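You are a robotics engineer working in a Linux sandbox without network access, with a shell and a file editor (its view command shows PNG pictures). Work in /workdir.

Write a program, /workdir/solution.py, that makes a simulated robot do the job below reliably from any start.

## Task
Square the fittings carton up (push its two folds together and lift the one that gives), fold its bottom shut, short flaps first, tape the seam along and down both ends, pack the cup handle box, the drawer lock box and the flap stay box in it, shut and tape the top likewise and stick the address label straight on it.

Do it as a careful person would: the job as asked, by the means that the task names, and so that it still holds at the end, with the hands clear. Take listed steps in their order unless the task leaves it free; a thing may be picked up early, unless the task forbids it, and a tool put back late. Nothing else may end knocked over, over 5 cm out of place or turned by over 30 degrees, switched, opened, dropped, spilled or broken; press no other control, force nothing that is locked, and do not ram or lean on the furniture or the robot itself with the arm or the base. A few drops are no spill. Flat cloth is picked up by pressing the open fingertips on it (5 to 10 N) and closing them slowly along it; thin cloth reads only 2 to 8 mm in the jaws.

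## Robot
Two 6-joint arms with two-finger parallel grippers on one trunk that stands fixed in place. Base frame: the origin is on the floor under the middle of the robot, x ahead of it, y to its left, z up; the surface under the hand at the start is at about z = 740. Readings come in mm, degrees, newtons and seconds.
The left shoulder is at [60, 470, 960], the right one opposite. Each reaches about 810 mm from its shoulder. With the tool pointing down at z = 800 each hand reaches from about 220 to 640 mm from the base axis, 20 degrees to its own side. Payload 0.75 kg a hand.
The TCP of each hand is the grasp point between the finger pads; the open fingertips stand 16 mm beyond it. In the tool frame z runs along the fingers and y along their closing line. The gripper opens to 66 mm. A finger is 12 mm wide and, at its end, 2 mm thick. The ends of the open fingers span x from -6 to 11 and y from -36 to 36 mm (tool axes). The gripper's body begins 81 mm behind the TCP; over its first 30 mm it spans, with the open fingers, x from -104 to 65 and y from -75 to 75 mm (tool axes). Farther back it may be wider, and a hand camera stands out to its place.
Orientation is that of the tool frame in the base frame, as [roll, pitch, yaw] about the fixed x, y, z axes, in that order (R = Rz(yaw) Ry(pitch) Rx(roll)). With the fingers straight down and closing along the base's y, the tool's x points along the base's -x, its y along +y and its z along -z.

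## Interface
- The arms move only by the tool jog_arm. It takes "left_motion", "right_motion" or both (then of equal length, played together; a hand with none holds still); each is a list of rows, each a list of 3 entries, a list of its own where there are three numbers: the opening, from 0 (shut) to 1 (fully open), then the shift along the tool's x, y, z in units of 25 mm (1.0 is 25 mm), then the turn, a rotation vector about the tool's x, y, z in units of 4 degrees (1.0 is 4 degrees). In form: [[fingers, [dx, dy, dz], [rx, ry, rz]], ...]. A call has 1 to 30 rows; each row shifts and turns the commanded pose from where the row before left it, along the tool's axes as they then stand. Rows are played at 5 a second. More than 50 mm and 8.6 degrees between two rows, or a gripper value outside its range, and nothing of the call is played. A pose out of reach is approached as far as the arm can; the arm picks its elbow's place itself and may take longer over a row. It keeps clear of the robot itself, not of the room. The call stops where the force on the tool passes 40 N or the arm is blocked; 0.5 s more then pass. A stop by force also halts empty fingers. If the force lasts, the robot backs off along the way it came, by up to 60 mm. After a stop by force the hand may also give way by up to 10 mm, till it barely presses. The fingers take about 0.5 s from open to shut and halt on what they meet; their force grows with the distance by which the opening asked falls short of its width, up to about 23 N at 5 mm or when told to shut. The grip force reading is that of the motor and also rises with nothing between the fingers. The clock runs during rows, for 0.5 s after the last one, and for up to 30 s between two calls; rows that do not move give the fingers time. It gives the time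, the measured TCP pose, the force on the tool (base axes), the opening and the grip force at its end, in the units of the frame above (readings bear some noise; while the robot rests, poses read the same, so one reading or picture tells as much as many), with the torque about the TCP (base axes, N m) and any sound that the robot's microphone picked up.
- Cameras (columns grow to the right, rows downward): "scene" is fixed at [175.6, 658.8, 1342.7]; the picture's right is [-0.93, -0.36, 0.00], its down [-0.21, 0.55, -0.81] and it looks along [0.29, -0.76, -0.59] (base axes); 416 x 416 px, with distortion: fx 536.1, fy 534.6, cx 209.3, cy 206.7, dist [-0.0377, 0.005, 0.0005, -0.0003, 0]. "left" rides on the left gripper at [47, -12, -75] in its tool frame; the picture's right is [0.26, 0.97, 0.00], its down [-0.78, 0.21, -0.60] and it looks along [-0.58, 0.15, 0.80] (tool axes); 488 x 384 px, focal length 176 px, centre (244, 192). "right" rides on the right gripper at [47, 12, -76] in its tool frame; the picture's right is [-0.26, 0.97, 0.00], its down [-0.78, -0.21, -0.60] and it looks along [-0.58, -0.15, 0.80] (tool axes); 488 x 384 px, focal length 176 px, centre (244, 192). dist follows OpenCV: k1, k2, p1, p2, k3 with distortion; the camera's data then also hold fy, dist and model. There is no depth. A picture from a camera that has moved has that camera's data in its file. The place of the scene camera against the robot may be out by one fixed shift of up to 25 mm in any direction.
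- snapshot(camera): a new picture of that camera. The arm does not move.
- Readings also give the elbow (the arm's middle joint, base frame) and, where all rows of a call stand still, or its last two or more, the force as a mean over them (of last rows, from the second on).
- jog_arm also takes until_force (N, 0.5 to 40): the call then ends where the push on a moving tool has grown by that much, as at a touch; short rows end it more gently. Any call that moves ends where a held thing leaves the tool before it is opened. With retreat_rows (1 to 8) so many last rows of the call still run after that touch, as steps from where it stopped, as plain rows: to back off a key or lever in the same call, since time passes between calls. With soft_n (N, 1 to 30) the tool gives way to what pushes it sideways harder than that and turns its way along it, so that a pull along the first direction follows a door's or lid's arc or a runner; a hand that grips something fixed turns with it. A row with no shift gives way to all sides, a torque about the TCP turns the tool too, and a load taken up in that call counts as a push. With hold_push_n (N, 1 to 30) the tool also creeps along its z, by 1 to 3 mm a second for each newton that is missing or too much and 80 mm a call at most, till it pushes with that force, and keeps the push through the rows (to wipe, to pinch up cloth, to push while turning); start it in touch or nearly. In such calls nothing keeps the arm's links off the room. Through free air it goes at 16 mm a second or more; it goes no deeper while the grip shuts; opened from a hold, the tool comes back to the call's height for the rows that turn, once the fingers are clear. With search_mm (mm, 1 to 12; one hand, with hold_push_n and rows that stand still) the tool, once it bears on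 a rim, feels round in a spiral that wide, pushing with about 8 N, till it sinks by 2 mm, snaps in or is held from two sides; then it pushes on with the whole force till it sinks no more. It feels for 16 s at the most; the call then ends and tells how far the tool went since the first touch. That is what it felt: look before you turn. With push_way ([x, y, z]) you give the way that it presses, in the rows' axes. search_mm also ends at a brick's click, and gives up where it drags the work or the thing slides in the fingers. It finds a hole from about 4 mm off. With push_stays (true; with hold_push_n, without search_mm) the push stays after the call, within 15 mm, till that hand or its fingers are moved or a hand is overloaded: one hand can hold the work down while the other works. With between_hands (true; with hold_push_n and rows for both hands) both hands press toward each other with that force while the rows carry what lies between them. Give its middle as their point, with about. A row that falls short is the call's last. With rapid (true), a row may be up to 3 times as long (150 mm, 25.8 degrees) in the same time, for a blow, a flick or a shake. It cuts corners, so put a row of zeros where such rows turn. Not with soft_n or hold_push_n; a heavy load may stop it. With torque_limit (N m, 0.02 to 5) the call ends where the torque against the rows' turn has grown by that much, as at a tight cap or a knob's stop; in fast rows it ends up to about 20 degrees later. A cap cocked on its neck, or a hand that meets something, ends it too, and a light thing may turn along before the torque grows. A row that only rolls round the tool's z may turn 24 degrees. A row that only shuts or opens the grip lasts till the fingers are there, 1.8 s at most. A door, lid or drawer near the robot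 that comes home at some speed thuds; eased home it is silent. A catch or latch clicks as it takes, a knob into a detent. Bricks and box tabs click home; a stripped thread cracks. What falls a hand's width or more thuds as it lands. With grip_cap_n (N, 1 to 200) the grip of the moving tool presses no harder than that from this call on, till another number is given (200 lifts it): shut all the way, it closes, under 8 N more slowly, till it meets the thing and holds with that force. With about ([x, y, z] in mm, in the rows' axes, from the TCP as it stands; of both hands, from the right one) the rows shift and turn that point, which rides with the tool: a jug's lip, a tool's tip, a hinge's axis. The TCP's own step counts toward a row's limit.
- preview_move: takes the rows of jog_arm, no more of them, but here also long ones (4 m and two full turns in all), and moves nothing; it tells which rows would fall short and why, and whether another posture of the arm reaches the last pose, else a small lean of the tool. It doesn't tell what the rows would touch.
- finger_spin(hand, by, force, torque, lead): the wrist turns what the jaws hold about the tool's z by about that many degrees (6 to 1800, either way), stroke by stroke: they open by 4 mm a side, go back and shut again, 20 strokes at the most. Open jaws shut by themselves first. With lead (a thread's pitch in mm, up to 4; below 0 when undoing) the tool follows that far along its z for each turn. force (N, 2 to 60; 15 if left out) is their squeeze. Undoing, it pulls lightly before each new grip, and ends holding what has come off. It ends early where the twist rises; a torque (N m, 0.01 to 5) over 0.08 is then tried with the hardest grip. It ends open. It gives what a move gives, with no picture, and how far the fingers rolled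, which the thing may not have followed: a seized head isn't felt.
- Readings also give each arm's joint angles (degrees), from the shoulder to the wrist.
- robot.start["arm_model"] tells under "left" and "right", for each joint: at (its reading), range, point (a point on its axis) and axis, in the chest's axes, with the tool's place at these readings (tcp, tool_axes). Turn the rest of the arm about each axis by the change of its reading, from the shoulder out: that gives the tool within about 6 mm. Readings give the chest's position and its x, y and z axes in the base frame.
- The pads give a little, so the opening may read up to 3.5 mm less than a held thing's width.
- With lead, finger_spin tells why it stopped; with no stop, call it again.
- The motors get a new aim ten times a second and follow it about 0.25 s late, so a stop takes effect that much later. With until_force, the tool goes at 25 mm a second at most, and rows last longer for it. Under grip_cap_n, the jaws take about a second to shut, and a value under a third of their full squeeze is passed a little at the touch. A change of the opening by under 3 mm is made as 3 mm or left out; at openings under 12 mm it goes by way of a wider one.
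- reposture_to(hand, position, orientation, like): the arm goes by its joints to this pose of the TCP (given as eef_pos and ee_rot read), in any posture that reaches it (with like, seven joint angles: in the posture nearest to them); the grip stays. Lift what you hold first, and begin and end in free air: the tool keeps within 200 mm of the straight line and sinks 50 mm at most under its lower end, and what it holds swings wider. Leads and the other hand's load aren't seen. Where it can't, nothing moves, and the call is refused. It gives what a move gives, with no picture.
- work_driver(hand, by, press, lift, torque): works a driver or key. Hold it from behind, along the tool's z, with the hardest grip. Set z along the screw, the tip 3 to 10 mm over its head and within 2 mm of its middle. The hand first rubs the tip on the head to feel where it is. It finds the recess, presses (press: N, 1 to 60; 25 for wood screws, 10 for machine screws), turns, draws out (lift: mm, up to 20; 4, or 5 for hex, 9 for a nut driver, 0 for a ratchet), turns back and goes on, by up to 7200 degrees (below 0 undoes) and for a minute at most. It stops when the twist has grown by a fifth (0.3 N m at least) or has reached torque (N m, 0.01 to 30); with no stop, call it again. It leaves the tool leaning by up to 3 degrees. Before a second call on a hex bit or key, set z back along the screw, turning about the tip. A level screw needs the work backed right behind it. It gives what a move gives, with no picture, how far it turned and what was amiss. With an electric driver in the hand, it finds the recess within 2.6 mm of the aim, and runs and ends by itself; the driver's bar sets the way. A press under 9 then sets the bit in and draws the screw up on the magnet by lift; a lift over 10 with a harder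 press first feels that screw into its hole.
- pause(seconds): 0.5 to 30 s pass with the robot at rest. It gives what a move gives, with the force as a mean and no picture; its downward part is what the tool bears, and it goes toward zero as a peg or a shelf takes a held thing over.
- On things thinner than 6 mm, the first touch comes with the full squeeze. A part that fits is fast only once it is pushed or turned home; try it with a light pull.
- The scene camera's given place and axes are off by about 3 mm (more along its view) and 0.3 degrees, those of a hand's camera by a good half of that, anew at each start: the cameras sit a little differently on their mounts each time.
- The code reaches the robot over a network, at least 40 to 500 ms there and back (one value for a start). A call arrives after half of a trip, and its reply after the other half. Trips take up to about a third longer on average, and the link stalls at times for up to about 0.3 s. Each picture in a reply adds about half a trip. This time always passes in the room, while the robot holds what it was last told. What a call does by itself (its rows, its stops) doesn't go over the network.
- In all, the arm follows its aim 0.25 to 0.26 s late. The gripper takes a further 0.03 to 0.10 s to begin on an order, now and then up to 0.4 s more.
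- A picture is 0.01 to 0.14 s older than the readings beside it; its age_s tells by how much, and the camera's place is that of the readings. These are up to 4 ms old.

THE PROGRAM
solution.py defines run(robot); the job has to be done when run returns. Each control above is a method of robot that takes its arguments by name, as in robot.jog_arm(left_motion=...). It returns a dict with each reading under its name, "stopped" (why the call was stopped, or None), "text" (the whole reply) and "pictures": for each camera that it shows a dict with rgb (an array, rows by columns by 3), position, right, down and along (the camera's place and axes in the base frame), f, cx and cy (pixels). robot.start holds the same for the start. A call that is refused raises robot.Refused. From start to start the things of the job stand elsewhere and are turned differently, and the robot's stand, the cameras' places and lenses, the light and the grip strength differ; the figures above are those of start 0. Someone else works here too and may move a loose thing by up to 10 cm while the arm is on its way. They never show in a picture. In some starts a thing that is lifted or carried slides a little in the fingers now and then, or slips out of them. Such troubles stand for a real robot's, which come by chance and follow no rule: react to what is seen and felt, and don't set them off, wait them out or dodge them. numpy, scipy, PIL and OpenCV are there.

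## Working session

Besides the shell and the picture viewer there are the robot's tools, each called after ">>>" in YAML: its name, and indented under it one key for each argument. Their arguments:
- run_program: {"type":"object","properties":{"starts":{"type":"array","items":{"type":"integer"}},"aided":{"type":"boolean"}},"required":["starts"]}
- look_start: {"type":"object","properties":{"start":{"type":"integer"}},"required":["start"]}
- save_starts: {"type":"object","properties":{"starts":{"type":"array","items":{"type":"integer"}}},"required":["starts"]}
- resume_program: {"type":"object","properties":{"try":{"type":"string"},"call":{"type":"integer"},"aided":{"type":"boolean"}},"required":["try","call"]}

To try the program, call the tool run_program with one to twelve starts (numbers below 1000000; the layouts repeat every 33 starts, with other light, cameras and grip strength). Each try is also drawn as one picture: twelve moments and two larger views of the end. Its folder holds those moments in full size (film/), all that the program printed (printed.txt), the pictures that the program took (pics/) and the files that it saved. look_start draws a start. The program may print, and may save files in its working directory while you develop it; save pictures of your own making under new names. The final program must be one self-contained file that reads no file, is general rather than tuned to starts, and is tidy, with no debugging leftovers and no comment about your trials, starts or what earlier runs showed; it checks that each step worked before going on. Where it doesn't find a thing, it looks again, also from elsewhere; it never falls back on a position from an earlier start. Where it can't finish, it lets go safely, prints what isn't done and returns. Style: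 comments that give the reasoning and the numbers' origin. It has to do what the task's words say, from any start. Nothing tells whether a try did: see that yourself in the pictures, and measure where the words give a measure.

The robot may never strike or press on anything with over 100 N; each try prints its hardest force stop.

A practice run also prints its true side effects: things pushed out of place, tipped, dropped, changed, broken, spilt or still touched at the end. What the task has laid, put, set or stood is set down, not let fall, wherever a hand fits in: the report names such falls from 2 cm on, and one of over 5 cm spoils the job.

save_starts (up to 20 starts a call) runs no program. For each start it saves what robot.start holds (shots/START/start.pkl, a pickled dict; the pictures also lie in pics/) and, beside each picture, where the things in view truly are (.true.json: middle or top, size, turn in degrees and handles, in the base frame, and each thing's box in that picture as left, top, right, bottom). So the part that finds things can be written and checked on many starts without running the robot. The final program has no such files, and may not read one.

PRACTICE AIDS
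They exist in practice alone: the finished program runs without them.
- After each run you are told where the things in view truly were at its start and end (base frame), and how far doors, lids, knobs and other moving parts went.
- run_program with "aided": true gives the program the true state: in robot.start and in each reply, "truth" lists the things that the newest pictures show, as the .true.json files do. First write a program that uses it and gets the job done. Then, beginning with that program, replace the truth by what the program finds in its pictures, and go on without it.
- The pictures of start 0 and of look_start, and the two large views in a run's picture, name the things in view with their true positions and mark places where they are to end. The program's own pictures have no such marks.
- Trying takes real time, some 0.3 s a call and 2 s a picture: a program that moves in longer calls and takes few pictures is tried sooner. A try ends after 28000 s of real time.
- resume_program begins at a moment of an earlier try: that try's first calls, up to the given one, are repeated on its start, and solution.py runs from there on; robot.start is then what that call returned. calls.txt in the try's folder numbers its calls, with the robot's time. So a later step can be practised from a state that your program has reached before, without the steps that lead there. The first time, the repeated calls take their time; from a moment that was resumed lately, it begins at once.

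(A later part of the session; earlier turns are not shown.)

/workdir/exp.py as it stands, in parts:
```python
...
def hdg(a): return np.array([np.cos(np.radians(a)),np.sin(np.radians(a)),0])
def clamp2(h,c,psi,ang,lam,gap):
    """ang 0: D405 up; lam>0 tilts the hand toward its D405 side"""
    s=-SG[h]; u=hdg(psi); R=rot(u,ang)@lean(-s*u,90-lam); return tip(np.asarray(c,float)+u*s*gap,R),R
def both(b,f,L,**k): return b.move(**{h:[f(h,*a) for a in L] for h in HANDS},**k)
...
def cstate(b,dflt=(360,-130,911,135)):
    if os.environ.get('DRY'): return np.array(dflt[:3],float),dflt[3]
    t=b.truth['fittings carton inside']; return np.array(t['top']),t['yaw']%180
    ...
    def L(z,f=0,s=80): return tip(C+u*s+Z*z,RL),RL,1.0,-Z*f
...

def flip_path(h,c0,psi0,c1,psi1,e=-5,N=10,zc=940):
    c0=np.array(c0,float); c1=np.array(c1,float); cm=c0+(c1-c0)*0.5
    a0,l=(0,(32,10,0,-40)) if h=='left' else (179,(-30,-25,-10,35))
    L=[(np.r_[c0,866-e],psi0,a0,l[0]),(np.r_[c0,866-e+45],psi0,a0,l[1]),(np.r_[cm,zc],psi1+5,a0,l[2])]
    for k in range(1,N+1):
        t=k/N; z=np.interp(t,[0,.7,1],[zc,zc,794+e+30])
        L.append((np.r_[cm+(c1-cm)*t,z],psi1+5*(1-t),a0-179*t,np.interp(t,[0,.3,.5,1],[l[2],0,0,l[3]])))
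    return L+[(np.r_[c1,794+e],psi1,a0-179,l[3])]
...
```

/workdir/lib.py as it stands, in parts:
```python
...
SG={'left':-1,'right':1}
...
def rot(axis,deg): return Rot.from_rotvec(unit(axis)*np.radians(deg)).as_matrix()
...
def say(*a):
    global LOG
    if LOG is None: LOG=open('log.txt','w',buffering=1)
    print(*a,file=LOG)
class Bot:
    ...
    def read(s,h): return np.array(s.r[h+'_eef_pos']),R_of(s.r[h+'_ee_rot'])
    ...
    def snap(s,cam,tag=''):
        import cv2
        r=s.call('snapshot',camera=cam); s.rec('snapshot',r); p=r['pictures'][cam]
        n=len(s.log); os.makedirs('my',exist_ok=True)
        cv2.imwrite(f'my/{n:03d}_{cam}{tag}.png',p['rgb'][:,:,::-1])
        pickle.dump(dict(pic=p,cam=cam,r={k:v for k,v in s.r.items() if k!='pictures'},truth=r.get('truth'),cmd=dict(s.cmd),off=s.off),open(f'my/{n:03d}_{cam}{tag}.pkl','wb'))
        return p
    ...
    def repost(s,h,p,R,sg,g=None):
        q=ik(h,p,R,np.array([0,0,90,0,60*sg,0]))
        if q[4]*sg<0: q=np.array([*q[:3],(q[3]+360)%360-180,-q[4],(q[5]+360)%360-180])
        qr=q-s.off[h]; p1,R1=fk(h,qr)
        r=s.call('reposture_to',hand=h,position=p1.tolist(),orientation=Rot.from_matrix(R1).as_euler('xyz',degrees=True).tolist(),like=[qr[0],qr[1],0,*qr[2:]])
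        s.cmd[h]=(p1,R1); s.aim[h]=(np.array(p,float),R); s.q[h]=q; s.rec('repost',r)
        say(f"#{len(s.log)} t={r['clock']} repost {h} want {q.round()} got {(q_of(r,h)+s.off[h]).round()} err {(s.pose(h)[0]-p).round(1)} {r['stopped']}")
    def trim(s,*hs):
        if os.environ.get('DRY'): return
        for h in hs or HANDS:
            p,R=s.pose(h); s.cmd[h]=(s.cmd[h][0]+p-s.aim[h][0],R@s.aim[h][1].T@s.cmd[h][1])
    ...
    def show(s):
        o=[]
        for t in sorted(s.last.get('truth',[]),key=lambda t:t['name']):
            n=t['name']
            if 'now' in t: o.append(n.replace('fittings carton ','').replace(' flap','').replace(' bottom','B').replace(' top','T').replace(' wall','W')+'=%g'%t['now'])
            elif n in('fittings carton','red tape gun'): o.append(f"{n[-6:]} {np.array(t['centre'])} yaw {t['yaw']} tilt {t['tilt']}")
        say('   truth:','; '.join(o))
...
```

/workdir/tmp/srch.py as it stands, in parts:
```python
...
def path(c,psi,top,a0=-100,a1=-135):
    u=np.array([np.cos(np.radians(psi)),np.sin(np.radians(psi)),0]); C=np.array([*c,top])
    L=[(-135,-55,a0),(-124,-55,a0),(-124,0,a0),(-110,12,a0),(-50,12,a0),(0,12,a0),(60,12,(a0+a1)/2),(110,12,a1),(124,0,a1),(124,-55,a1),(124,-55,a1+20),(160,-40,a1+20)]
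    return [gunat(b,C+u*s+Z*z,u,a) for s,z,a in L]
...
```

```bash
cd /workdir
python3 - <<'E'
s=open('exp.py').read()
a=s.index("def flip_path")
s=s[:a]+'''def CP(h,c,psi,ang,lam,gap,f=0): return clamp2(h,c,psi,ang,lam,gap)+(1.0,hdg(psi)*SG[h]*f)
def slide(b,c0,psi0,c1,psi1,z=868,F=12):
    c0=np.r_[c0,z]; c1=np.r_[c1,z+4]
    b.repost('left',*clamp2('left',c0+Z*80,psi0,0,32,150),-1); b.repost('right',*clamp2('right',c0+Z*80,psi0,0,32,150),1)
    both(b,CP,[(c0,psi0,0,32,135)]); b.trim(); both(b,CP,[(c0,psi0,0,32,118),(c0,psi0,0,32,114,F)],v=8)
    both(b,CP,[(c0+(c1-c0)*t,psi0+(psi1-psi0)*t,0,l,113,F) for t,l in ((.25,20),(.5,10),(.75,10),(1,10))],v=15,w=4)
    both(b,CP,[(c1,psi1,0,10,113),(c1,psi1,0,10,140)],v=10); b.snap('scene'); b.show()
def roll(b,W,a,off,a0,a1,to,lam1=15,F=15,low=-54):
    """W wall centre, a: unit vector to the top flaps, off: clamp point offset"""
    m=np.cross(Y,a); K=np.array([a*i+m*j-off for i in (127,low) for j in (77,-77)]); c0=W+off; L=[]; lam0=0 if a0 else 15
    for t in np.linspace(0,1,7):
        Q=rot(Y,(a1-a0)*t); c=c0+(np.r_[to,0]+Q@off-c0)*t; c[2]=740-(K@Q.T)[:,2].min()+12; L.append((c,90,a0+(a1-a0)*t,lam0+(lam1-lam0)*t))
    both(b,CP,[(c0,90,a0,lam0,140)]); b.trim(); both(b,CP,[(c0,90,a0,lam0,116),(c0,90,a0,lam0,112,F)],v=8)
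    both(b,CP,[x+(112,F) for x in L],v=12,w=5); e=(L[-1][0]-Z*12,)+L[-1][1:]
    both(b,CP,[e+(112,F)],v=6); b.show(); both(b,CP,[e+(112,),e+(140,)],v=10); b.snap('scene'); b.show()
'''
open('exp.py','w').write(s)
E
cat > solution.py <<'E'
import sys; sys.path.insert(0,'/workdir')
from exp import *
def run(robot):
    b=Bot(robot,'045',148)
    c,psi=cstate(b,(349,-117,911,133))
    slide(b,c[:2],psi,(310,-150),90)
    c,psi=cstate(b,(310,-150,911,90)); say(c,psi)
    roll(b,np.r_[c[:2],866],-Z,0*Z,90,0,(310,-150))
    t=b.truth['fittings carton']; say(t); 
    W=np.array([310,-150,817.]) if os.environ.get('DRY') else np.r_[t['centre'][:2],817]
    roll(b,W,X,Z*25+X*20,90,0,(300,-20),lam1=25)
    both(b,CP,[(np.array([300,-20,1000.]),90,0,50,200)]); b.snap('scene'); b.show()
E
python3 dry.py 27 045 148
```

```text
  !! reach right 1 q5min 75 [  -0.   35.  140.   88.   75. -174.] @ #159 t=356.7 l [310. -23. 821.] err [-15.9 -15.7   9. ] a2.9
  !! reach right 1 q5min 75 [  -6.   35.  139.   82.   76. -174.] @ #160 t=356.7 l [310.   5. 821.] err [ 0.1 -0.   8.7] a0.9 F 
dry lines 27
```

```bash
cd /workdir; cat solution.py; echo ------; cat lib.py
```

```text
import sys; sys.path.insert(0,'/workdir')
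from exp import *
def run(robot):
    b=Bot(robot,'045',148)
    c,psi=cstate(b,(349,-117,911,133))
    slide(b,c[:2],psi,(310,-150),90)
    c,psi=cstate(b,(310,-150,911,90)); say(c,psi)
    roll(b,np.r_[c[:2],866],-Z,0*Z,90,0,(310,-150))
    t=b.truth['fittings carton']; say(t); 
    W=np.array([310,-150,817.]) if os.environ.get('DRY') else np.r_[t['centre'][:2],817]
    roll(b,W,X,Z*25+X*20,90,0,(300,-20),lam1=25)
    both(b,CP,[(np.array([300,-20,1000.]),90,0,50,200)]); b.snap('scene'); b.show()
------
import numpy as np, pickle, os, time
from scipy.spatial.transform import Rotation as Rot
np.set_printoptions(precision=2,suppress=True,linewidth=150)
HANDS=('left','right')
SH={'left':np.array([60,470,960.]),'right':np.array([60,-470,960.])}
SG={'left':-1,'right':1}
def unit(v): v=np.asarray(v,float); return v/np.linalg.norm(v)
def R_of(rpy): return Rot.from_euler('xyz',rpy,degrees=True).as_matrix()
def rot(axis,deg): return Rot.from_rotvec(unit(axis)*np.radians(deg)).as_matrix()
X,Y,Z=np.eye(3)
def frame(z,x=None,y=None):
    z=unit(z)
    if x is None: x=np.cross(y,z)
    x=np.array(x,float); x=unit(x-z*(x@z))
    return np.column_stack([x,np.cross(z,x),z])
def rx(a): c,s=np.cos(a),np.sin(a); return np.array([[1,0,0],[0,c,-s],[0,s,c]])
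def ry(a): c,s=np.cos(a),np.sin(a); return np.array([[c,0,s],[0,1,0],[-s,0,c]])
def rz(a): c,s=np.cos(a),np.sin(a); return np.array([[c,-s,0],[s,c,0],[0,0,1]])
LO=np.array([-175,-104,2,-175,-105,-175.]); HI=np.array([175,70,178,175,126,175.])
def fk(h,q,full=False):
    q=np.radians(q); s=SG[h]
    R1=rz(s*q[0]); R2=R1@ry(q[1]); el=SH[h]+R2@np.array([60,0,300.])
    R3=R2@ry(q[2]); w=el+R3[:,2]*300
    R4=R3@rz(s*q[3]); R5=R4@ry(q[4]); R6=R5@rz(s*q[5]); p=w+R6[:,2]*199.7
    if full: return p,R6,[SH[h],SH[h],el,el,w,w],[s*Z,R1[:,1],R2[:,1],s*R3[:,2],R4[:,1],s*R5[:,2]]
    return p,R6
def ik(h,p,R,near=None):
    s=SG[h]; w=np.asarray(p)-R[:,2]*199.7-SH[h]
    az=np.arctan2(w[1],w[0]); r=np.hypot(w[0],w[1]); d=np.hypot(r,w[2]); a=np.hypot(60,300)
    if d>a+300-0.01: return None
    q2=np.arctan2(r,w[2])-np.arccos((a*a+d*d-300**2)/(2*a*d))-np.arctan2(60,300)
    q3=np.pi-np.arccos((a*a+300**2-d*d)/(2*a*300))+np.arctan2(60,300)
    M=(rz(az)@ry(q2+q3)).T@R
    best=None
    for sg in (1,-1):
        q5=sg*np.arccos(np.clip(M[2,2],-1,1)); q4=np.arctan2(sg*M[1,2],sg*M[0,2]); q6=np.arctan2(sg*M[2,1],-sg*M[2,0])
        q=np.degrees([s*az,q2,q3,s*q4,q5,s*q6])
        c=np.abs(q-near).sum() if near is not None else abs(q[3])
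        if best is None or c<best[0]: best=(c,q)
    return best[1]
def margin(q): return -99 if q is None else min((q-LO).min(),(HI-q).min())
def q_of(r,h): q=r[h+'_joint angles']; return np.array(q[:2]+q[3:])
def interp(a,b,t):
    return (a[0]+(b[0]-a[0])*t, a[1]@Rot.from_rotvec(Rot.from_matrix(a[1].T@b[1]).as_rotvec()*t).as_matrix())
def tip(p,R,d=16,x=0,y=0): return np.asarray(p,float)-R@np.array([x,y,d])
def shoulder_load(h,q):
    p,R,pts,ax=fk(h,q,True); el,w=pts[2],pts[4]; rad=np.cross(ax[1],Z)
    return 9.81e-3*sum(m*((c-SH[h])@rad) for m,c in((0.8,SH[h]+(el-SH[h])*0.7),(0.75,(el+w)/2),(1.05,w+R[:,2]*66)))
OFF={27:dict(left=[-1.1,-0.3,0.1,2.1,1.0,1.2],right=[-1.4,0,-0.4,3.2,1.5,-1.6]),30:dict(left=[-.4,0,.3,1.5,-.5,3.6],right=[.6,-.1,.2,-1.6,-.1,0])}
COMP=np.array([.6,.25,.27,.5,.4,3.5])
LOG=None
def say(*a):
    global LOG
    if LOG is None: LOG=open('log.txt','w',buffering=1)
    print(*a,file=LOG)
class Bot:
    def __init__(s,robot,src=None,call=None,off=27):
        import glob
        s.robot=robot; s.r=robot.start; s.log=[]; s.off={h:np.array(OFF[off][h]) for h in HANDS}
        if src:
            L=pickle.load(open(glob.glob(f'/workdir/runs/{src}*/log.pkl')[0],'rb'))
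            s.log=L[:call]; e=s.log[-1]; s.cmd=dict(e['cmd']); s.g=dict(e['g']); s.mem=e['mem']; s.aim=dict(e['aim']); s.dir=dict(e['dir']); s.q=dict(e['q'])
            s.r=[x['r'] for x in s.log if 'left_eef_pos' in x['r']][-1]
        else:
            s.cmd={h:s.read(h) for h in HANDS}; s.g={h:1.0 for h in HANDS}; s.mem={}
            s.aim={h:s.pose(h) for h in HANDS}; s.dir={h:np.zeros(6) for h in HANDS}; s.q={h:q_of(s.r,h)+s.off[h] for h in HANDS}
        s.truth={t['name']:t for t in robot.start.get('truth',[])}
    def read(s,h): return np.array(s.r[h+'_eef_pos']),R_of(s.r[h+'_ee_rot'])
    def pose(s,h):
        q=q_of(s.r,h); p0,R0=fk(h,q); p1,R1=fk(h,q+s.off[h]); p,R=s.read(h); return p+p1-p0,R1@R0.T@R
    def call(s,name,**k):
        r=getattr(s.robot,name)(**k)
        if 'left_eef_pos' in r: s.r=r
        s.last=r
        for t in r.get('truth',[]): s.truth[t['name']]=t
        return r
    def rec(s,name,r):
        s.log.append(dict(name=name,cmd=dict(s.cmd),g=dict(s.g),mem=dict(s.mem),aim=dict(s.aim),dir=dict(s.dir),q=dict(s.q),r={k:v for k,v in r.items() if k!='pictures'}))
        pickle.dump(s.log,open('log.pkl','wb'))
    def snap(s,cam,tag=''):
        import cv2
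        r=s.call('snapshot',camera=cam); s.rec('snapshot',r); p=r['pictures'][cam]
        n=len(s.log); os.makedirs('my',exist_ok=True)
        cv2.imwrite(f'my/{n:03d}_{cam}{tag}.png',p['rgb'][:,:,::-1])
        pickle.dump(dict(pic=p,cam=cam,r={k:v for k,v in s.r.items() if k!='pictures'},truth=r.get('truth'),cmd=dict(s.cmd),off=s.off),open(f'my/{n:03d}_{cam}{tag}.pkl','wb'))
        return p
    def move(s,left=None,right=None,v=30,w=7,hold=1,quiet=False,**opt):
        """each a list of (p,R,g) waypoints in the true frame (entries may be None); lists are played together"""
        W={'left':left,'right':right}; W={h:([x] if isinstance(x,tuple) else x) for h,x in W.items() if x is not None}
        s.F=s.mem.setdefault('F',{h:np.zeros(6) for h in HANDS}); s.F=s.mem['F']=dict(s.F); F1={}; m=max(len(x) for x in W.values()); seq={h:[] for h in W}; cur={h:s.aim[h] for h in W}; g={h:s.g[h] for h in W}
        for i in range(m):
            n=1; tg={}
            for h in W:
                wp=W[h][min(i,len(W[h])-1)]; tg[h]=(np.array(cur[h][0] if wp[0] is None else wp[0],float),cur[h][1] if wp[1] is None else wp[1])
                if len(wp)>2 and wp[2] is not None: g[h]=wp[2]
                F1[h]=np.r_[wp[3] if len(wp)>3 else np.zeros(3),np.zeros(6)][:6]; F1[h][3:]=F1[h][3:] if F1[h][3:].any() else tg[h][1][:,2]*12
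                n=max(n,int(np.ceil(np.linalg.norm(tg[h][0]-cur[h][0])/v)),int(np.ceil(np.degrees(Rot.from_matrix(cur[h][1].T@tg[h][1]).magnitude())/w)))
            for h in W:
                seq[h]+=[interp(cur[h],tg[h],(k+1)/n)+(g[h],s.F[h]+(F1[h]-s.F[h])*(k+1)/n) for k in range(n)]; cur[h]=tg[h]; s.F[h]=F1[h]
        for h in W: seq[h]+=[seq[h][-1]]*hold
        N=len(next(iter(seq.values())))
        k=-30; tries=0
        while k+30<N:
            k+=30; a={}
            for h in W:
                rows=[]; p0,R0=s.cmd[h]; worst=99; low=99
                for p,R,gg,F in seq[h][k:k+30]:
                    s.aim[h]=(p,R); q=ik(h,p,R,s.q[h]); worst=min(worst,margin(q))
                    if q is None: raise RuntimeError(f'unreachable {h} {p}')
                    if q is not None:
                        low=min(low,abs(q[4]))
                        s.dir[h]=d=np.clip(s.dir[h]+(q-s.q[h])/0.4,-1,1); s.q[h]=q; T=shoulder_load(h,q)
                        e=-d*np.array([.08,.065*T+.22,.42,.2,.2,.1]); e[1]+=.065*T-.1
                        _,_,pts,ax=fk(h,q,True); at=p+R[:,2]*12
                        if len(F)==6: at=p+F[3:]
                        e-=COMP*np.array([a@np.cross((at-c)/1000,F[:3]) for c,a in zip(pts,ax)])
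                        p,R=fk(h,q-s.off[h]-e)
                    rows.append([float(gg),(R0.T@(p-p0)/25).tolist(),(Rot.from_matrix(R0.T@R).as_rotvec(degrees=True)/4).tolist()]); p0,R0=p,R
                if worst<1 or low<12: say('  !! reach',h,round(worst),'q5min',round(low),s.q[h].round())
                a[h+'_motion']=rows; s.cmd[h]=(p0,R0); s.g[h]=gg
            r=s.call('jog_arm',**a,**opt)
            if r['stopped']:
                say('  STOP',r['stopped'])
                for h in HANDS: s.sync(h)
            extra=[k for k in r if not any(k.startswith(x) for x in ('left_','right_','chest','clock','text','stopped','truth','pictures','stops so','left joints','right joints'))]
            if extra: say('  ',{k:r[k] for k in extra})
            s.rec('jog',r)
            if r['stopped']:
                if 'held thing' in r['stopped'] and tries<3 and min(r[h+'_opening'] for h in W)>3: tries+=1; k=min(k+int(r['stopped'].split('row ')[1].split()[0].strip(':'))-1,N-2)-30
                else: break
        if not quiet:
            say(f"#{len(s.log)} t={r['clock']}",' | '.join(f"{h[0]} {s.aim[h][0].round()} err {(s.pose(h)[0]-s.aim[h][0]).round(1)} a{np.degrees(Rot.from_matrix(s.pose(h)[1]@s.aim[h][1].T).magnitude()):.1f} F {np.round(r.get(h+'_mean force',r[h+'_wrist_force']))} o {r[h+'_opening']}" for h in W))
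        return r
    def repost(s,h,p,R,sg,g=None):
        q=ik(h,p,R,np.array([0,0,90,0,60*sg,0]))
        if q[4]*sg<0: q=np.array([*q[:3],(q[3]+360)%360-180,-q[4],(q[5]+360)%360-180])
        qr=q-s.off[h]; p1,R1=fk(h,qr)
        r=s.call('reposture_to',hand=h,position=p1.tolist(),orientation=Rot.from_matrix(R1).as_euler('xyz',degrees=True).tolist(),like=[qr[0],qr[1],0,*qr[2:]])
        s.cmd[h]=(p1,R1); s.aim[h]=(np.array(p,float),R); s.q[h]=q; s.rec('repost',r)
        say(f"#{len(s.log)} t={r['clock']} repost {h} want {q.round()} got {(q_of(r,h)+s.off[h]).round()} err {(s.pose(h)[0]-p).round(1)} {r['stopped']}")
    def trim(s,*hs):
        if os.environ.get('DRY'): return
        for h in hs or HANDS:
            p,R=s.pose(h); s.cmd[h]=(s.cmd[h][0]+p-s.aim[h][0],R@s.aim[h][1].T@s.cmd[h][1])
    def sync(s,h): s.cmd[h]=s.read(h); s.aim[h]=s.pose(h); s.q[h]=q_of(s.r,h)+s.off[h]
    def pause(s,t):
        r=s.call('pause',seconds=t); s.rec('pause',r); return r
    def show(s):
        o=[]
        for t in sorted(s.last.get('truth',[]),key=lambda t:t['name']):
            n=t['name']
            if 'now' in t: o.append(n.replace('fittings carton ','').replace(' flap','').replace(' bottom','B').replace(' top','T').replace(' wall','W')+'=%g'%t['now'])
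            elif n in('fittings carton','red tape gun'): o.append(f"{n[-6:]} {np.array(t['centre'])} yaw {t['yaw']} tilt {t['tilt']}")
        say('   truth:','; '.join(o))
def lean(d,t,flip=False):
    d=unit(d); t=np.radians(t); return frame(d*np.sin(t)-Z*np.cos(t),(d*np.cos(t)+Z*np.sin(t))*(1 if flip else -1))
```

```bash
cd /workdir; cat exp.py; echo -----; cat vis.py; echo ----; cat lg.sh last.sh dry.py
```

```text
from lib import *
def down(yaw): return frame(-Z,y=[np.cos(np.radians(yaw)),np.sin(np.radians(yaw)),0])
def best_down(h,p,yaw):
    return min((down(yaw),down(yaw+180)),key=lambda R:abs(ik(h,p,R)[5]))
def park(b,name,to,yaw):
    for _ in range(3):
        t=b.truth[name]; c=np.array(t['centre']); R=best_down('left',c,t['yaw']+90); c[2]=765
        b.move(left=[(c+[0,0,90],R,1.0)],quiet=True); b.move(left=(c,R),v=15,quiet=True)
        if np.linalg.norm((b.truth[name]['centre']-c)[:2])<6: break
        b.move(left=[(c+[0,0,90],R,1.0)],quiet=True)
    b.move(left=(c,R,0.0),hold=3,quiet=True)
    p=np.array([*to,765.]); R2=best_down('left',p,yaw+90)
    b.move(left=[(c+[0,0,70],R),(p+[0,0,70],R2),(p+Z*20,R2)],quiet=True); b.move(left=[(p,R2),(p,R2),(p,R2,1.0)],v=10,hold=3,quiet=True); b.move(left=(p+[0,0,100],R2),quiet=True)
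def carton(b):
    t=b.truth['fittings carton']; return np.array(t['centre']),b.truth['fittings carton left wall']['now']
def look(b,h,target,frm,up,d=130,tilt=52):
    """camera at target+frm*d; target lands in the upper half of the picture; up: where the picture's top points"""
    v=unit(frm); R=frame(-v,up)@rot(Y,tilt); p=np.asarray(target)+v*d-R@np.array([47,12*SG[h],-76])
    return p,R
def gun(b,cam='right'):
    b.snap(cam); t=b.truth['red tape gun']; p,R=b.pose('right')
    c=R.T@(np.array(t['centre'])-p); h=R.T@(np.array(t['handles'][0])-p); d=c-h
    say('   gun',t['centre'],t['yaw'],t['tilt'],'in tool: h',h.round(1),'c-h',d.round(1),'pivot %.1f inplane %.1f'%(np.degrees(np.arctan2(d[0],d[2])),np.degrees(np.arcsin(d[1]/np.linalg.norm(d)))))
def gunpose(b):
    t=b.truth['red tape gun']; return t
ROLLER=np.array([236,-32.5,0.])
def grab_gun(b,beta=50,x0=20,H=np.array([315,-599,769.]),yaw=10):
    a=np.radians(yaw); hd=np.array([np.cos(a),np.sin(a),0]); side=np.cross(Z,hd); Rg=np.column_stack([hd,side,Z])
    G=H+hd*x0-Z*7; R=lean(hd,beta)
    b.move(right=(G+Z*110,R)); b.move(right=[(G+Z*30,R)],v=20); b.move(right=[(G,R)],v=10,hold=2); b.move(right=(G,R,0.0),hold=5,grip_cap_n=200)
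    p,Rt=b.pose('right'); p=p+side*((H-p)@side)
    b.mem['gr']=(Rg.T@(p-H),Rg.T@R)
    P=H+hd*248; P[2]=740
    b.move(right=[(P+rot(side,an)@(G-P)+Z*2,rot(side,an)@R) for an in range(10,61,10)],v=15,w=4)
    b.move(right=(b.aim['right'][0]+Z*30-hd*30,None))
def gunat(b,roller,u,alpha):
    """hand pose for the roller's centre, travel direction u, gun angle alpha (0: head along u, -90: head down)"""
    u=unit(u); a=np.radians(alpha); x=u*np.cos(a)+Z*np.sin(a); y=u*np.sin(a)-Z*np.cos(a); Rg=np.column_stack([x,y,np.cross(x,y)])
    g,Rr=b.mem['gr']; return np.asarray(roller,float)+Rg@(g-ROLLER),Rg@Rr
def gun2(b,cam='right'):
    b.snap(cam); t=b.truth['red tape gun']; p,R=b.pose('right'); g,Rr=b.mem['gr']; Rg=R@Rr.T; o=p-Rg@g
    c=Rg.T@(np.array(t['centre'])-o); h=Rg.T@(np.array(t['handles'][0])-o); d=c-h
    say('   gun',t['centre'],'slip h',h.round(1),'out %.1f in %.1f'%(np.degrees(np.arctan2(d[2],d[0])),np.degrees(np.arctan2(d[1],d[0]))-10.3))
def square(b,x,yA):
    RL=lean(-Y,48); RR=lean(Y,40)
    A=np.array([x,yA+2,746.]); B=np.array([x,yA-372,745.]); C=np.array([x,yA-220,743.])
    b.move(left=(tip(A+[0,10,120],RL),RL),right=(tip(B+[0,-15,120],RR),RR),quiet=True)
    b.move(left=(tip(A+[0,12,0],RL),RL),right=(tip(B+[0,-15,0],RR),RR),v=15,hold=0,quiet=True)
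    b.move(left=(tip(A+[0,-10,0],RL),RL),right=(tip(B+[0,10,0],RR),RR),v=5,hold=1,quiet=True)
    def at(th,r=150): t=np.radians(th); return C+np.array([0,-r*np.cos(t),r*np.sin(t)])
    b.move(right=[(tip(at(th)+Y*dy,RR),RR) for th,dy in ((10,20),(20,20),(30,20),(40,15),(50,5),(70,0),(85,0),(97,0))],v=8); b.show()
    b.move(right=[(tip(at(th),RR),RR) for th in (85,70,55,40)]+[(tip(at(40,190),RR),RR)],v=12); b.show()
    return A
def overbend(b,x,A):
    PR=lambda y,z,t:(tip([x,y,z],lean(Y,t)),lean(Y,t))
    c,th=carton(b)
    def P(th,dz=0,dy=0): t=np.radians(th); return PR(c[1]-60-150*np.cos(t)+dy,747+150*np.sin(t)+dz+2,25)
    b.move(right=[(b.aim['right'][0]+Z*60,None),P(th,30)],quiet=True); b.move(right=[P(th,-3)],v=8); b.show()
    b.move(right=[P(a,-4,5) for a in np.linspace(th,88,6)],v=8); b.show()
    RL=b.aim['left'][1]; b.move(left=[(tip(A+[0,70,20],RL),RL),(tip(A+[0,140,140],RL),RL)]); b.show()
    b.move(right=[P(a,-4) for a in np.linspace(88,136,8)],v=8); b.show()
    b.move(right=[P(a,4) for a in np.linspace(134,90,8)]+[P(90,40)],v=12,hold=3); b.show()
def clamp_pose(h,c,ang,lam,gap):
    s=-SG[h]; Q=rot(Y,ang); R=Q@lean(-s*Y,90-lam); return tip(np.asarray(c,float)+Y*s*gap,R),R
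def squeeze(b,x,yC,th,gam,e,push=3):
    C=np.array([x,yC,743.]); g=np.radians(gam); w=np.radians(th-gam); wall=np.array([0,-np.cos(w),np.sin(w)])
    A=C+222*np.array([0,np.cos(g),np.sin(g)])+wall*7; B=C+150*wall; d=unit(B-A)
    RL=lean(-Y,90-e); RR=lean(Y,40+gam*0.7)
    return (tip(A+d*push,RL,x=-6),RL),(tip(B-d*push,RR),RR)
def flap_pose(h,c,u,a,r=48,zh=913,ln=18,off=4):
    s=-SG[h]; a=np.radians(a); o=u*s; R=rot(np.cross(Z,o),ln)@frame(-Z,-np.cross(u,Z))
    return tip(np.array([c[0],c[1],zh])+o*111+r*(Z*np.cos(a)-o*np.sin(a))+off*(o*np.cos(a)+Z*np.sin(a)),R),R,0.0
def hdg(a): return np.array([np.cos(np.radians(a)),np.sin(np.radians(a)),0])
def clamp2(h,c,psi,ang,lam,gap):
    """ang 0: D405 up; lam>0 tilts the hand toward its D405 side"""
    s=-SG[h]; u=hdg(psi); R=rot(u,ang)@lean(-s*u,90-lam); return tip(np.asarray(c,float)+u*s*gap,R),R
def both(b,f,L,**k): return b.move(**{h:[f(h,*a) for a in L] for h in HANDS},**k)
def flap2(c,o,half,zh,a,R,r=50,off=4):
    a=np.radians(a); return tip(np.array([c[0],c[1],zh])+o*half+r*(Z*np.cos(a)-o*np.sin(a))+off*(o*np.cos(a)+Z*np.sin(a)),R),R,0.0
def cstate(b,dflt=(360,-130,911,135)):
    if os.environ.get('DRY'): return np.array(dflt[:3],float),dflt[3]
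    t=b.truth['fittings carton inside']; return np.array(t['top']),t['yaw']%180
def grab_gun2(b,beta=45,x0=30,H=np.array([315,-599,769.]),yaw=10):
    hd=hdg(yaw); side=np.cross(Z,hd); Rg=np.column_stack([hd,side,Z])
    G=H+hd*x0-Z*7; R=lean(hd,beta,True)
    b.move(right=(G+Z*150,None,1.0))
    b.repost('right',G+Z*110+hd*40,lean(hd,20,True),1)
    b.move(right=[(G+Z*35,R)],v=20); b.trim('right'); b.move(right=[(G,R)],v=10,hold=2); b.move(right=(G,R,0.0),hold=5,grip_cap_n=200)
    p,Rt=b.pose('right'); p=p+side*((H-p)@side)
    b.mem['gr']=(Rg.T@(p-H),Rg.T@R)
    P=H+hd*248; P[2]=740
    b.move(right=[(P+rot(side,an)@(G-P)+Z*2,rot(side,an)@R) for an in range(10,61,10)],v=15,w=4)
    b.move(right=(b.aim['right'][0]+Z*30-hd*50,None))
def drag_gun(b,H,yaw,H2,yaw2):
    P=lambda H,yaw,dz=0,g=None:(np.array([*H,764.+dz])+hdg(yaw)*35,lean(hdg(yaw),0),g)
    b.move(right=[P(H,yaw,130,1.0),P(H,yaw,50)]); b.trim('right'); b.move(right=P(H,yaw),v=15); b.move(right=P(H,yaw,0,0.0),hold=4,grip_cap_n=200)
    b.move(right=P(H2,yaw2,1),v=12); b.move(right=P(H2,yaw2,0,1.0),hold=3); b.move(right=P(H2,yaw2,120))
def GG(b,C,u):
    def G(s,z,al,f=0,d=0):
        p,R=gunat(b,C+u*s+Z*z,u,al); dd=u*np.cos(np.radians(d))+Z*np.sin(np.radians(d))
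        return p,R,0.0,np.r_[dd*f,C+u*s+Z*z-p]
    return G
def roller(b,C,u):
    p,R=b.pose('right'); g,Rr=b.mem['gr']; Rg=R@Rr.T; r=p+Rg@(ROLLER-g); t=b.truth['red tape gun']; n=np.cross(u,Z); B=np.array([u,n,Z])
    d=unit(np.array(t['centre'])-t['handles'][0]); d0=Rg@hdg(10.3); ax=np.cross(d0,d); Rt=Rot.from_rotvec(ax).as_matrix()@Rg
    rt=np.array(t['centre'])+Rt@(ROLLER-np.array([93.4,17,0]))
    al=lambda Rg:np.degrees(np.arctan2(Rg[2,0],Rg[:,0]@u))
    say('   roller by hand',(B@(r-C)).round(1),'al %.1f'%al(Rg),' by truth',(B@(rt-C)).round(),'al %.1f'%al(Rt))
def put_gun(b,H=np.array([400,-620,769.]),yaw=10):
    hd=hdg(yaw); side=np.cross(Z,hd); g,Rr=b.mem['gr']; Rg=np.column_stack([hd,side,Z]); G=H+Rg@g; R=Rg@Rr
    P=H+hd*248; P[2]=740; sw=lambda an,dz=0:(P+rot(side,an)@(G-P)+Z*dz,rot(side,an)@R)
    b.move(right=[gunat(b,[450,-400,900],hdg(90),-90),gunat(b,[440,-480,800],hdg(30),-90),gunat(b,[480,-540,790],hdg(330),-80),(sw(60,30)[0]-hd*50,sw(60)[1])],w=6)
    b.move(right=[sw(60,20)]+[sw(an,4) for an in (60,50,40,30,20,10)]+[sw(0,1)],v=15,w=4); b.move(right=sw(0,0)+(1.0,),hold=3)
    b.move(right=[(G+Z*35,R),(G+Z*110+hd*40,lean(hd,20,True))])
    b.repost('right',G+Z*150,lean(hd,0),1)
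def tape(b,c,psi,top,z0=-58):
    u=hdg(psi); n=hdg(psi-90); C=np.array([c[0],c[1],top]); G=GG(b,C,u); A=-150
    RL=lean(-u,40)
    def L(z,f=0,s=80): return tip(C+u*s+Z*z,RL),RL,1.0,-Z*f
    b.move(left=L(65)); b.trim('left'); b.move(left=[L(40,5),L(20,12),L(3,14)],v=8); b.show()
    b.move(right=G(-135,z0,-90),v=12); b.trim('right'); b.move(right=[G(-124,z0,-90),G(-124,z0,-90,11)],v=4,hold=2); roller(b,C,u)
    b.move(right=[G(-124,-20,-90,12),G(-124,-8,-90,10)],v=8)
    b.move(right=[G(*a) for a in ((-124,-2,-90,5),(-124,6,-90,3),(-122,15,-90,2),(-113,14,-90,2,-45),(-108,12,-90,8,-80))],v=4,hold=0)
    b.move(right=[G(-20,12,-90,8,-90)],v=10); roller(b,C,u)
    RS=lean(-hdg(70),55)
    def S(z,f=0,s=20,m=52): return tip(C+u*s+n*m+Z*z,RS),RS,0.0,-Z*f
    b.move(left=[L(3,0),L(60),S(90,0,100,90),S(25)]); b.trim('left'); b.move(left=[S(4,12)],v=8)
    b.move(right=[G(30,12,-115,8,-90),G(80,12,A,8,-90)],v=16,w=4)
    b.move(right=[G(100,12,A,8,-90),G(122,10,A,6,-90),G(124,-8,A,9,180),G(124,z0,A,9,180)],v=5,w=3); roller(b,C,u)
    for al in (-138,-130,-124,-116):
        r=b.move(right=G(124,z0,al,7,180),v=8,w=3)
        if 'snap' in r.get('heard',''): break
    b.move(right=[G(150,z0,al),G(160,50,-100),G(-170,50,-90)]); b.snap('scene')
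    b.move(left=(b.aim['left'][0]+[0,60,80],None))

def CP(h,c,psi,ang,lam,gap,f=0): return clamp2(h,c,psi,ang,lam,gap)+(1.0,hdg(psi)*SG[h]*f)
def slide(b,c0,psi0,c1,psi1,z=868,F=12):
    c0=np.r_[c0,z]; c1=np.r_[c1,z+4]
    b.repost('left',*clamp2('left',c0+Z*80,psi0,0,32,150),-1); b.repost('right',*clamp2('right',c0+Z*80,psi0,0,32,150),1)
    both(b,CP,[(c0,psi0,0,32,135)]); b.trim(); both(b,CP,[(c0,psi0,0,32,118),(c0,psi0,0,32,114,F)],v=8)
    both(b,CP,[(c0+(c1-c0)*t,psi0+(psi1-psi0)*t,0,l,113,F) for t,l in ((.25,20),(.5,10),(.75,10),(1,10))],v=15,w=4)
    both(b,CP,[(c1,psi1,0,10,113),(c1,psi1,0,10,140)],v=10); b.snap('scene'); b.show()
def roll(b,W,a,off,a0,a1,to,lam1=15,F=15,low=-54):
    """W wall centre, a: unit vector to the top flaps, off: clamp point offset"""
    m=np.cross(Y,a); K=np.array([a*i+m*j-off for i in (127,low) for j in (77,-77)]); c0=W+off; L=[]; lam0=0 if a0 else 15
    for t in np.linspace(0,1,7):
        Q=rot(Y,(a1-a0)*t); c=c0+(np.r_[to,0]+Q@off-c0)*t; c[2]=740-(K@Q.T)[:,2].min()+12; L.append((c,90,a0+(a1-a0)*t,lam0+(lam1-lam0)*t))
    both(b,CP,[(c0,90,a0,lam0,140)]); b.trim(); both(b,CP,[(c0,90,a0,lam0,116),(c0,90,a0,lam0,112,F)],v=8)
    both(b,CP,[x+(112,F) for x in L],v=12,w=5); e=(L[-1][0]-Z*12,)+L[-1][1:]
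    both(b,CP,[e+(112,F)],v=6); b.show(); both(b,CP,[e+(112,),e+(140,)],v=10); b.snap('scene'); b.show()
-----
from lib import *
import cv2
from scipy.optimize import least_squares
from scipy.ndimage import map_coordinates
class Cam:
    def __init__(s,pic):
        s.rgb=pic['rgb']; s.p=np.array(pic['position'],float)
        U,_,V=np.linalg.svd(np.column_stack([pic['right'],pic['down'],pic['along']])); s.R=U@V
        s.f=np.array([pic['f'],pic.get('fy',pic['f'])]); s.c=np.array([pic['cx'],pic['cy']]); s.k=pic.get('dist')
    def proj(s,P,p=None,R=None):
        p=s.p if p is None else p; R=s.R if R is None else R
        q=(np.asarray(P)-p)@R; z=np.maximum(q[...,2:],5); u=q[...,:2]/z
        if s.k is not None:
            r2=np.minimum((u**2).sum(-1,keepdims=True),2); u=u*(1+s.k[0]*r2+s.k[1]*r2*r2)
        return u*s.f+s.c-0.5
    def ray(s,uv):
        u=(np.asarray(uv,float)+0.5-s.c)/s.f
        if s.k is not None:
            u0=u.copy()
            for _ in range(4): r2=(u**2).sum(-1,keepdims=True); u=u0/(1+s.k[0]*r2+s.k[1]*r2*r2)
        return np.concatenate([u,np.ones(u.shape[:-1]+(1,))],-1)@s.R.T
    def on_z(s,uv,z):
        d=s.ray(uv); return s.p+d*((z-s.p[2])/d[...,2:])
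def chroma(rgb):
    a=cv2.GaussianBlur(rgb.astype(np.float32),(0,0),0.6)+4; L=np.log(a)
    lum=a.mean(2); rb=L[...,0]-L[...,2]; gm=L[...,1]-(L[...,0]+L[...,2])/2
    m=(lum>np.percentile(lum,60))&(np.abs(rb)<0.35)&(np.abs(gm)<0.15)
    return lum,rb-np.median(rb[m]),gm-np.median(gm[m])
def samp(im,uv): return map_coordinates(im,[uv[...,1],uv[...,0]],order=1,mode='constant',cval=np.nan)
def load(f):
    d=pickle.load(open(f,'rb')); c=Cam(d['pic']); c.d=d; h=d['cam']
    if h!='scene':
        q=q_of(d['r'],h); p0,R0=fk(h,q); p1,R1=fk(h,q+d['off'][h]); D=R1@R0.T
        c.p=p1+D@(c.p-p0); c.R=D@c.R
    return c
def ortho(c,o,ex,ey,w,hh,res=0.4,grid=10):
    """picture of the plane through o; ex to the right, ey up"""
    u,v=np.meshgrid((np.arange(int(w/res))+.5)*res-w/2,hh/2-(np.arange(int(hh/res))+.5)*res)
    P=np.asarray(o,float)+u[...,None]*np.asarray(ex)+v[...,None]*np.asarray(ey); uv=c.proj(P).astype(np.float32)
    im=cv2.remap(c.rgb[:,:,::-1].copy(),uv[...,0],uv[...,1],cv2.INTER_CUBIC)
    if grid:
        for a in np.arange(-(w//2//grid),w//2//grid+1)*grid:
            for b in np.arange(-(hh//2//grid),hh//2//grid+1)*grid:
                cv2.circle(im,(int((a+w/2)/res),int((hh/2-b)/res)),3 if a==0 and b==0 else 1,(255,0,255) if a%(5*grid)==0 or b%(5*grid)==0 else (255,255,0),-1)
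    return im
----
#!/bin/bash
d=$(/workdir/last.sh); cat $d/log.txt | sed 's/; pe gun.*//; s/backW=[-0-9.]*; //; s/; rightW=[-0-9.]*//; s/[a-z]*[BT]=-\?0\(\.1\)\?\(; \|$\)//g' | cut -c1-200
#!/bin/bash
ls -d /workdir/runs/[0-9]* | sort | tail -1
"""kinematic dry run: python3 dry.py [start] [run call]"""
import sys,os,pickle,glob,runpy,copy
sys.path.insert(0,'/workdir')
from lib import *
import lib
class Fake:
    class Refused(Exception): pass
    def __init__(s,start,run=None,call=None):
        s.start=pickle.load(open(f'/workdir/shots/{start}/start.pkl','rb')); s.pics=s.start['pictures']
        import json
        s.truth={}
        for f in glob.glob(f'/workdir/shots/{start}/pics/*.true.json'):
            for t in json.load(open(f))['things']: s.truth[t['name']]=t
        s.truth.setdefault('red tape gun',dict(name='red tape gun',centre=[404,-566,769],yaw=10,tilt=0,handles=[[315,-599,769]]))
        s.r={k:v for k,v in s.start.items() if k!='pictures'}
        s.cmd={h:(np.array(s.r[h+'_eef_pos']),R_of(s.r[h+'_ee_rot'])) for h in HANDS}
        if run:
            L=pickle.load(open(glob.glob(f'/workdir/runs/{run}*/log.pkl')[0],'rb'))[:call]; s.cmd=dict(L[-1]['cmd'])
            s.r=dict([x['r'] for x in L if 'left_eef_pos' in x['r']][-1])
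            for x in L:
                for t in x['r'].get('truth') or []: s.truth[t['name']]=t
        s.r['truth']=list(s.truth.values()); s.r['stopped']=None; s.start=dict(s.r,pictures=s.pics)
        for k in list(s.r):
            if 'reach' in k or 'stops' in k or k=='arm_model': del s.r[k]
    def jog_arm(s,left_motion=None,right_motion=None,**k):
        s.r=dict(s.r)
        for h,rows in(('left',left_motion),('right',right_motion)):
            if not rows: continue
            p,R=s.cmd[h]; q=q_of(s.r,h)
            for g,d,w in rows:
                lim=3 if k.get('rapid') else 1
                if np.linalg.norm(d)>2*lim or np.linalg.norm(w)>2.15*lim and not(np.hypot(w[0],w[1])<1e-6 and abs(w[2])<6): raise s.Refused(f'row too long {d} {w}')
                p=p+R@np.array(d)*25; R=R@Rot.from_rotvec(np.array(w)*4,degrees=True).as_matrix(); q1=ik(h,p,R,q); q=q if q1 is None else q1
            s.cmd[h]=(p,R); s.r[h+'_eef_pos']=p.tolist(); s.r[h+'_ee_rot']=Rot.from_matrix(R).as_euler('xyz',degrees=True).tolist(); s.r[h+'_joint angles']=[q[0],q[1],0,*q[2:]]
        return s.r
    def reposture_to(s,hand,position,orientation,like):
        s.r=dict(s.r); h=hand; s.cmd[h]=(np.array(position),R_of(orientation)); s.r[h+'_eef_pos']=position; s.r[h+'_ee_rot']=orientation; s.r[h+'_joint angles']=list(like); return s.r
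    def pause(s,**k): return s.r
    def snapshot(s,camera): return dict(s.r,pictures={camera:s.pics[camera]})
if __name__=='__main__':
    a=sys.argv[1:]; os.makedirs('/workdir/tmp/dry',exist_ok=True); os.chdir('/workdir/tmp/dry'); os.environ['DRY']='1'
    try: runpy.run_path('/workdir/solution.py')['run'](Fake(int(a[0]) if a else 27,*( (a[1],int(a[2])) if len(a)>1 else ())))
    finally:
        L=open('log.txt').read().splitlines() if os.path.exists('log.txt') else []
        for i,l in enumerate(L):
            if '!!' in l: print(l,'@',L[min(i+1,len(L)-1)][:60])
        print('dry lines',len(L))
```

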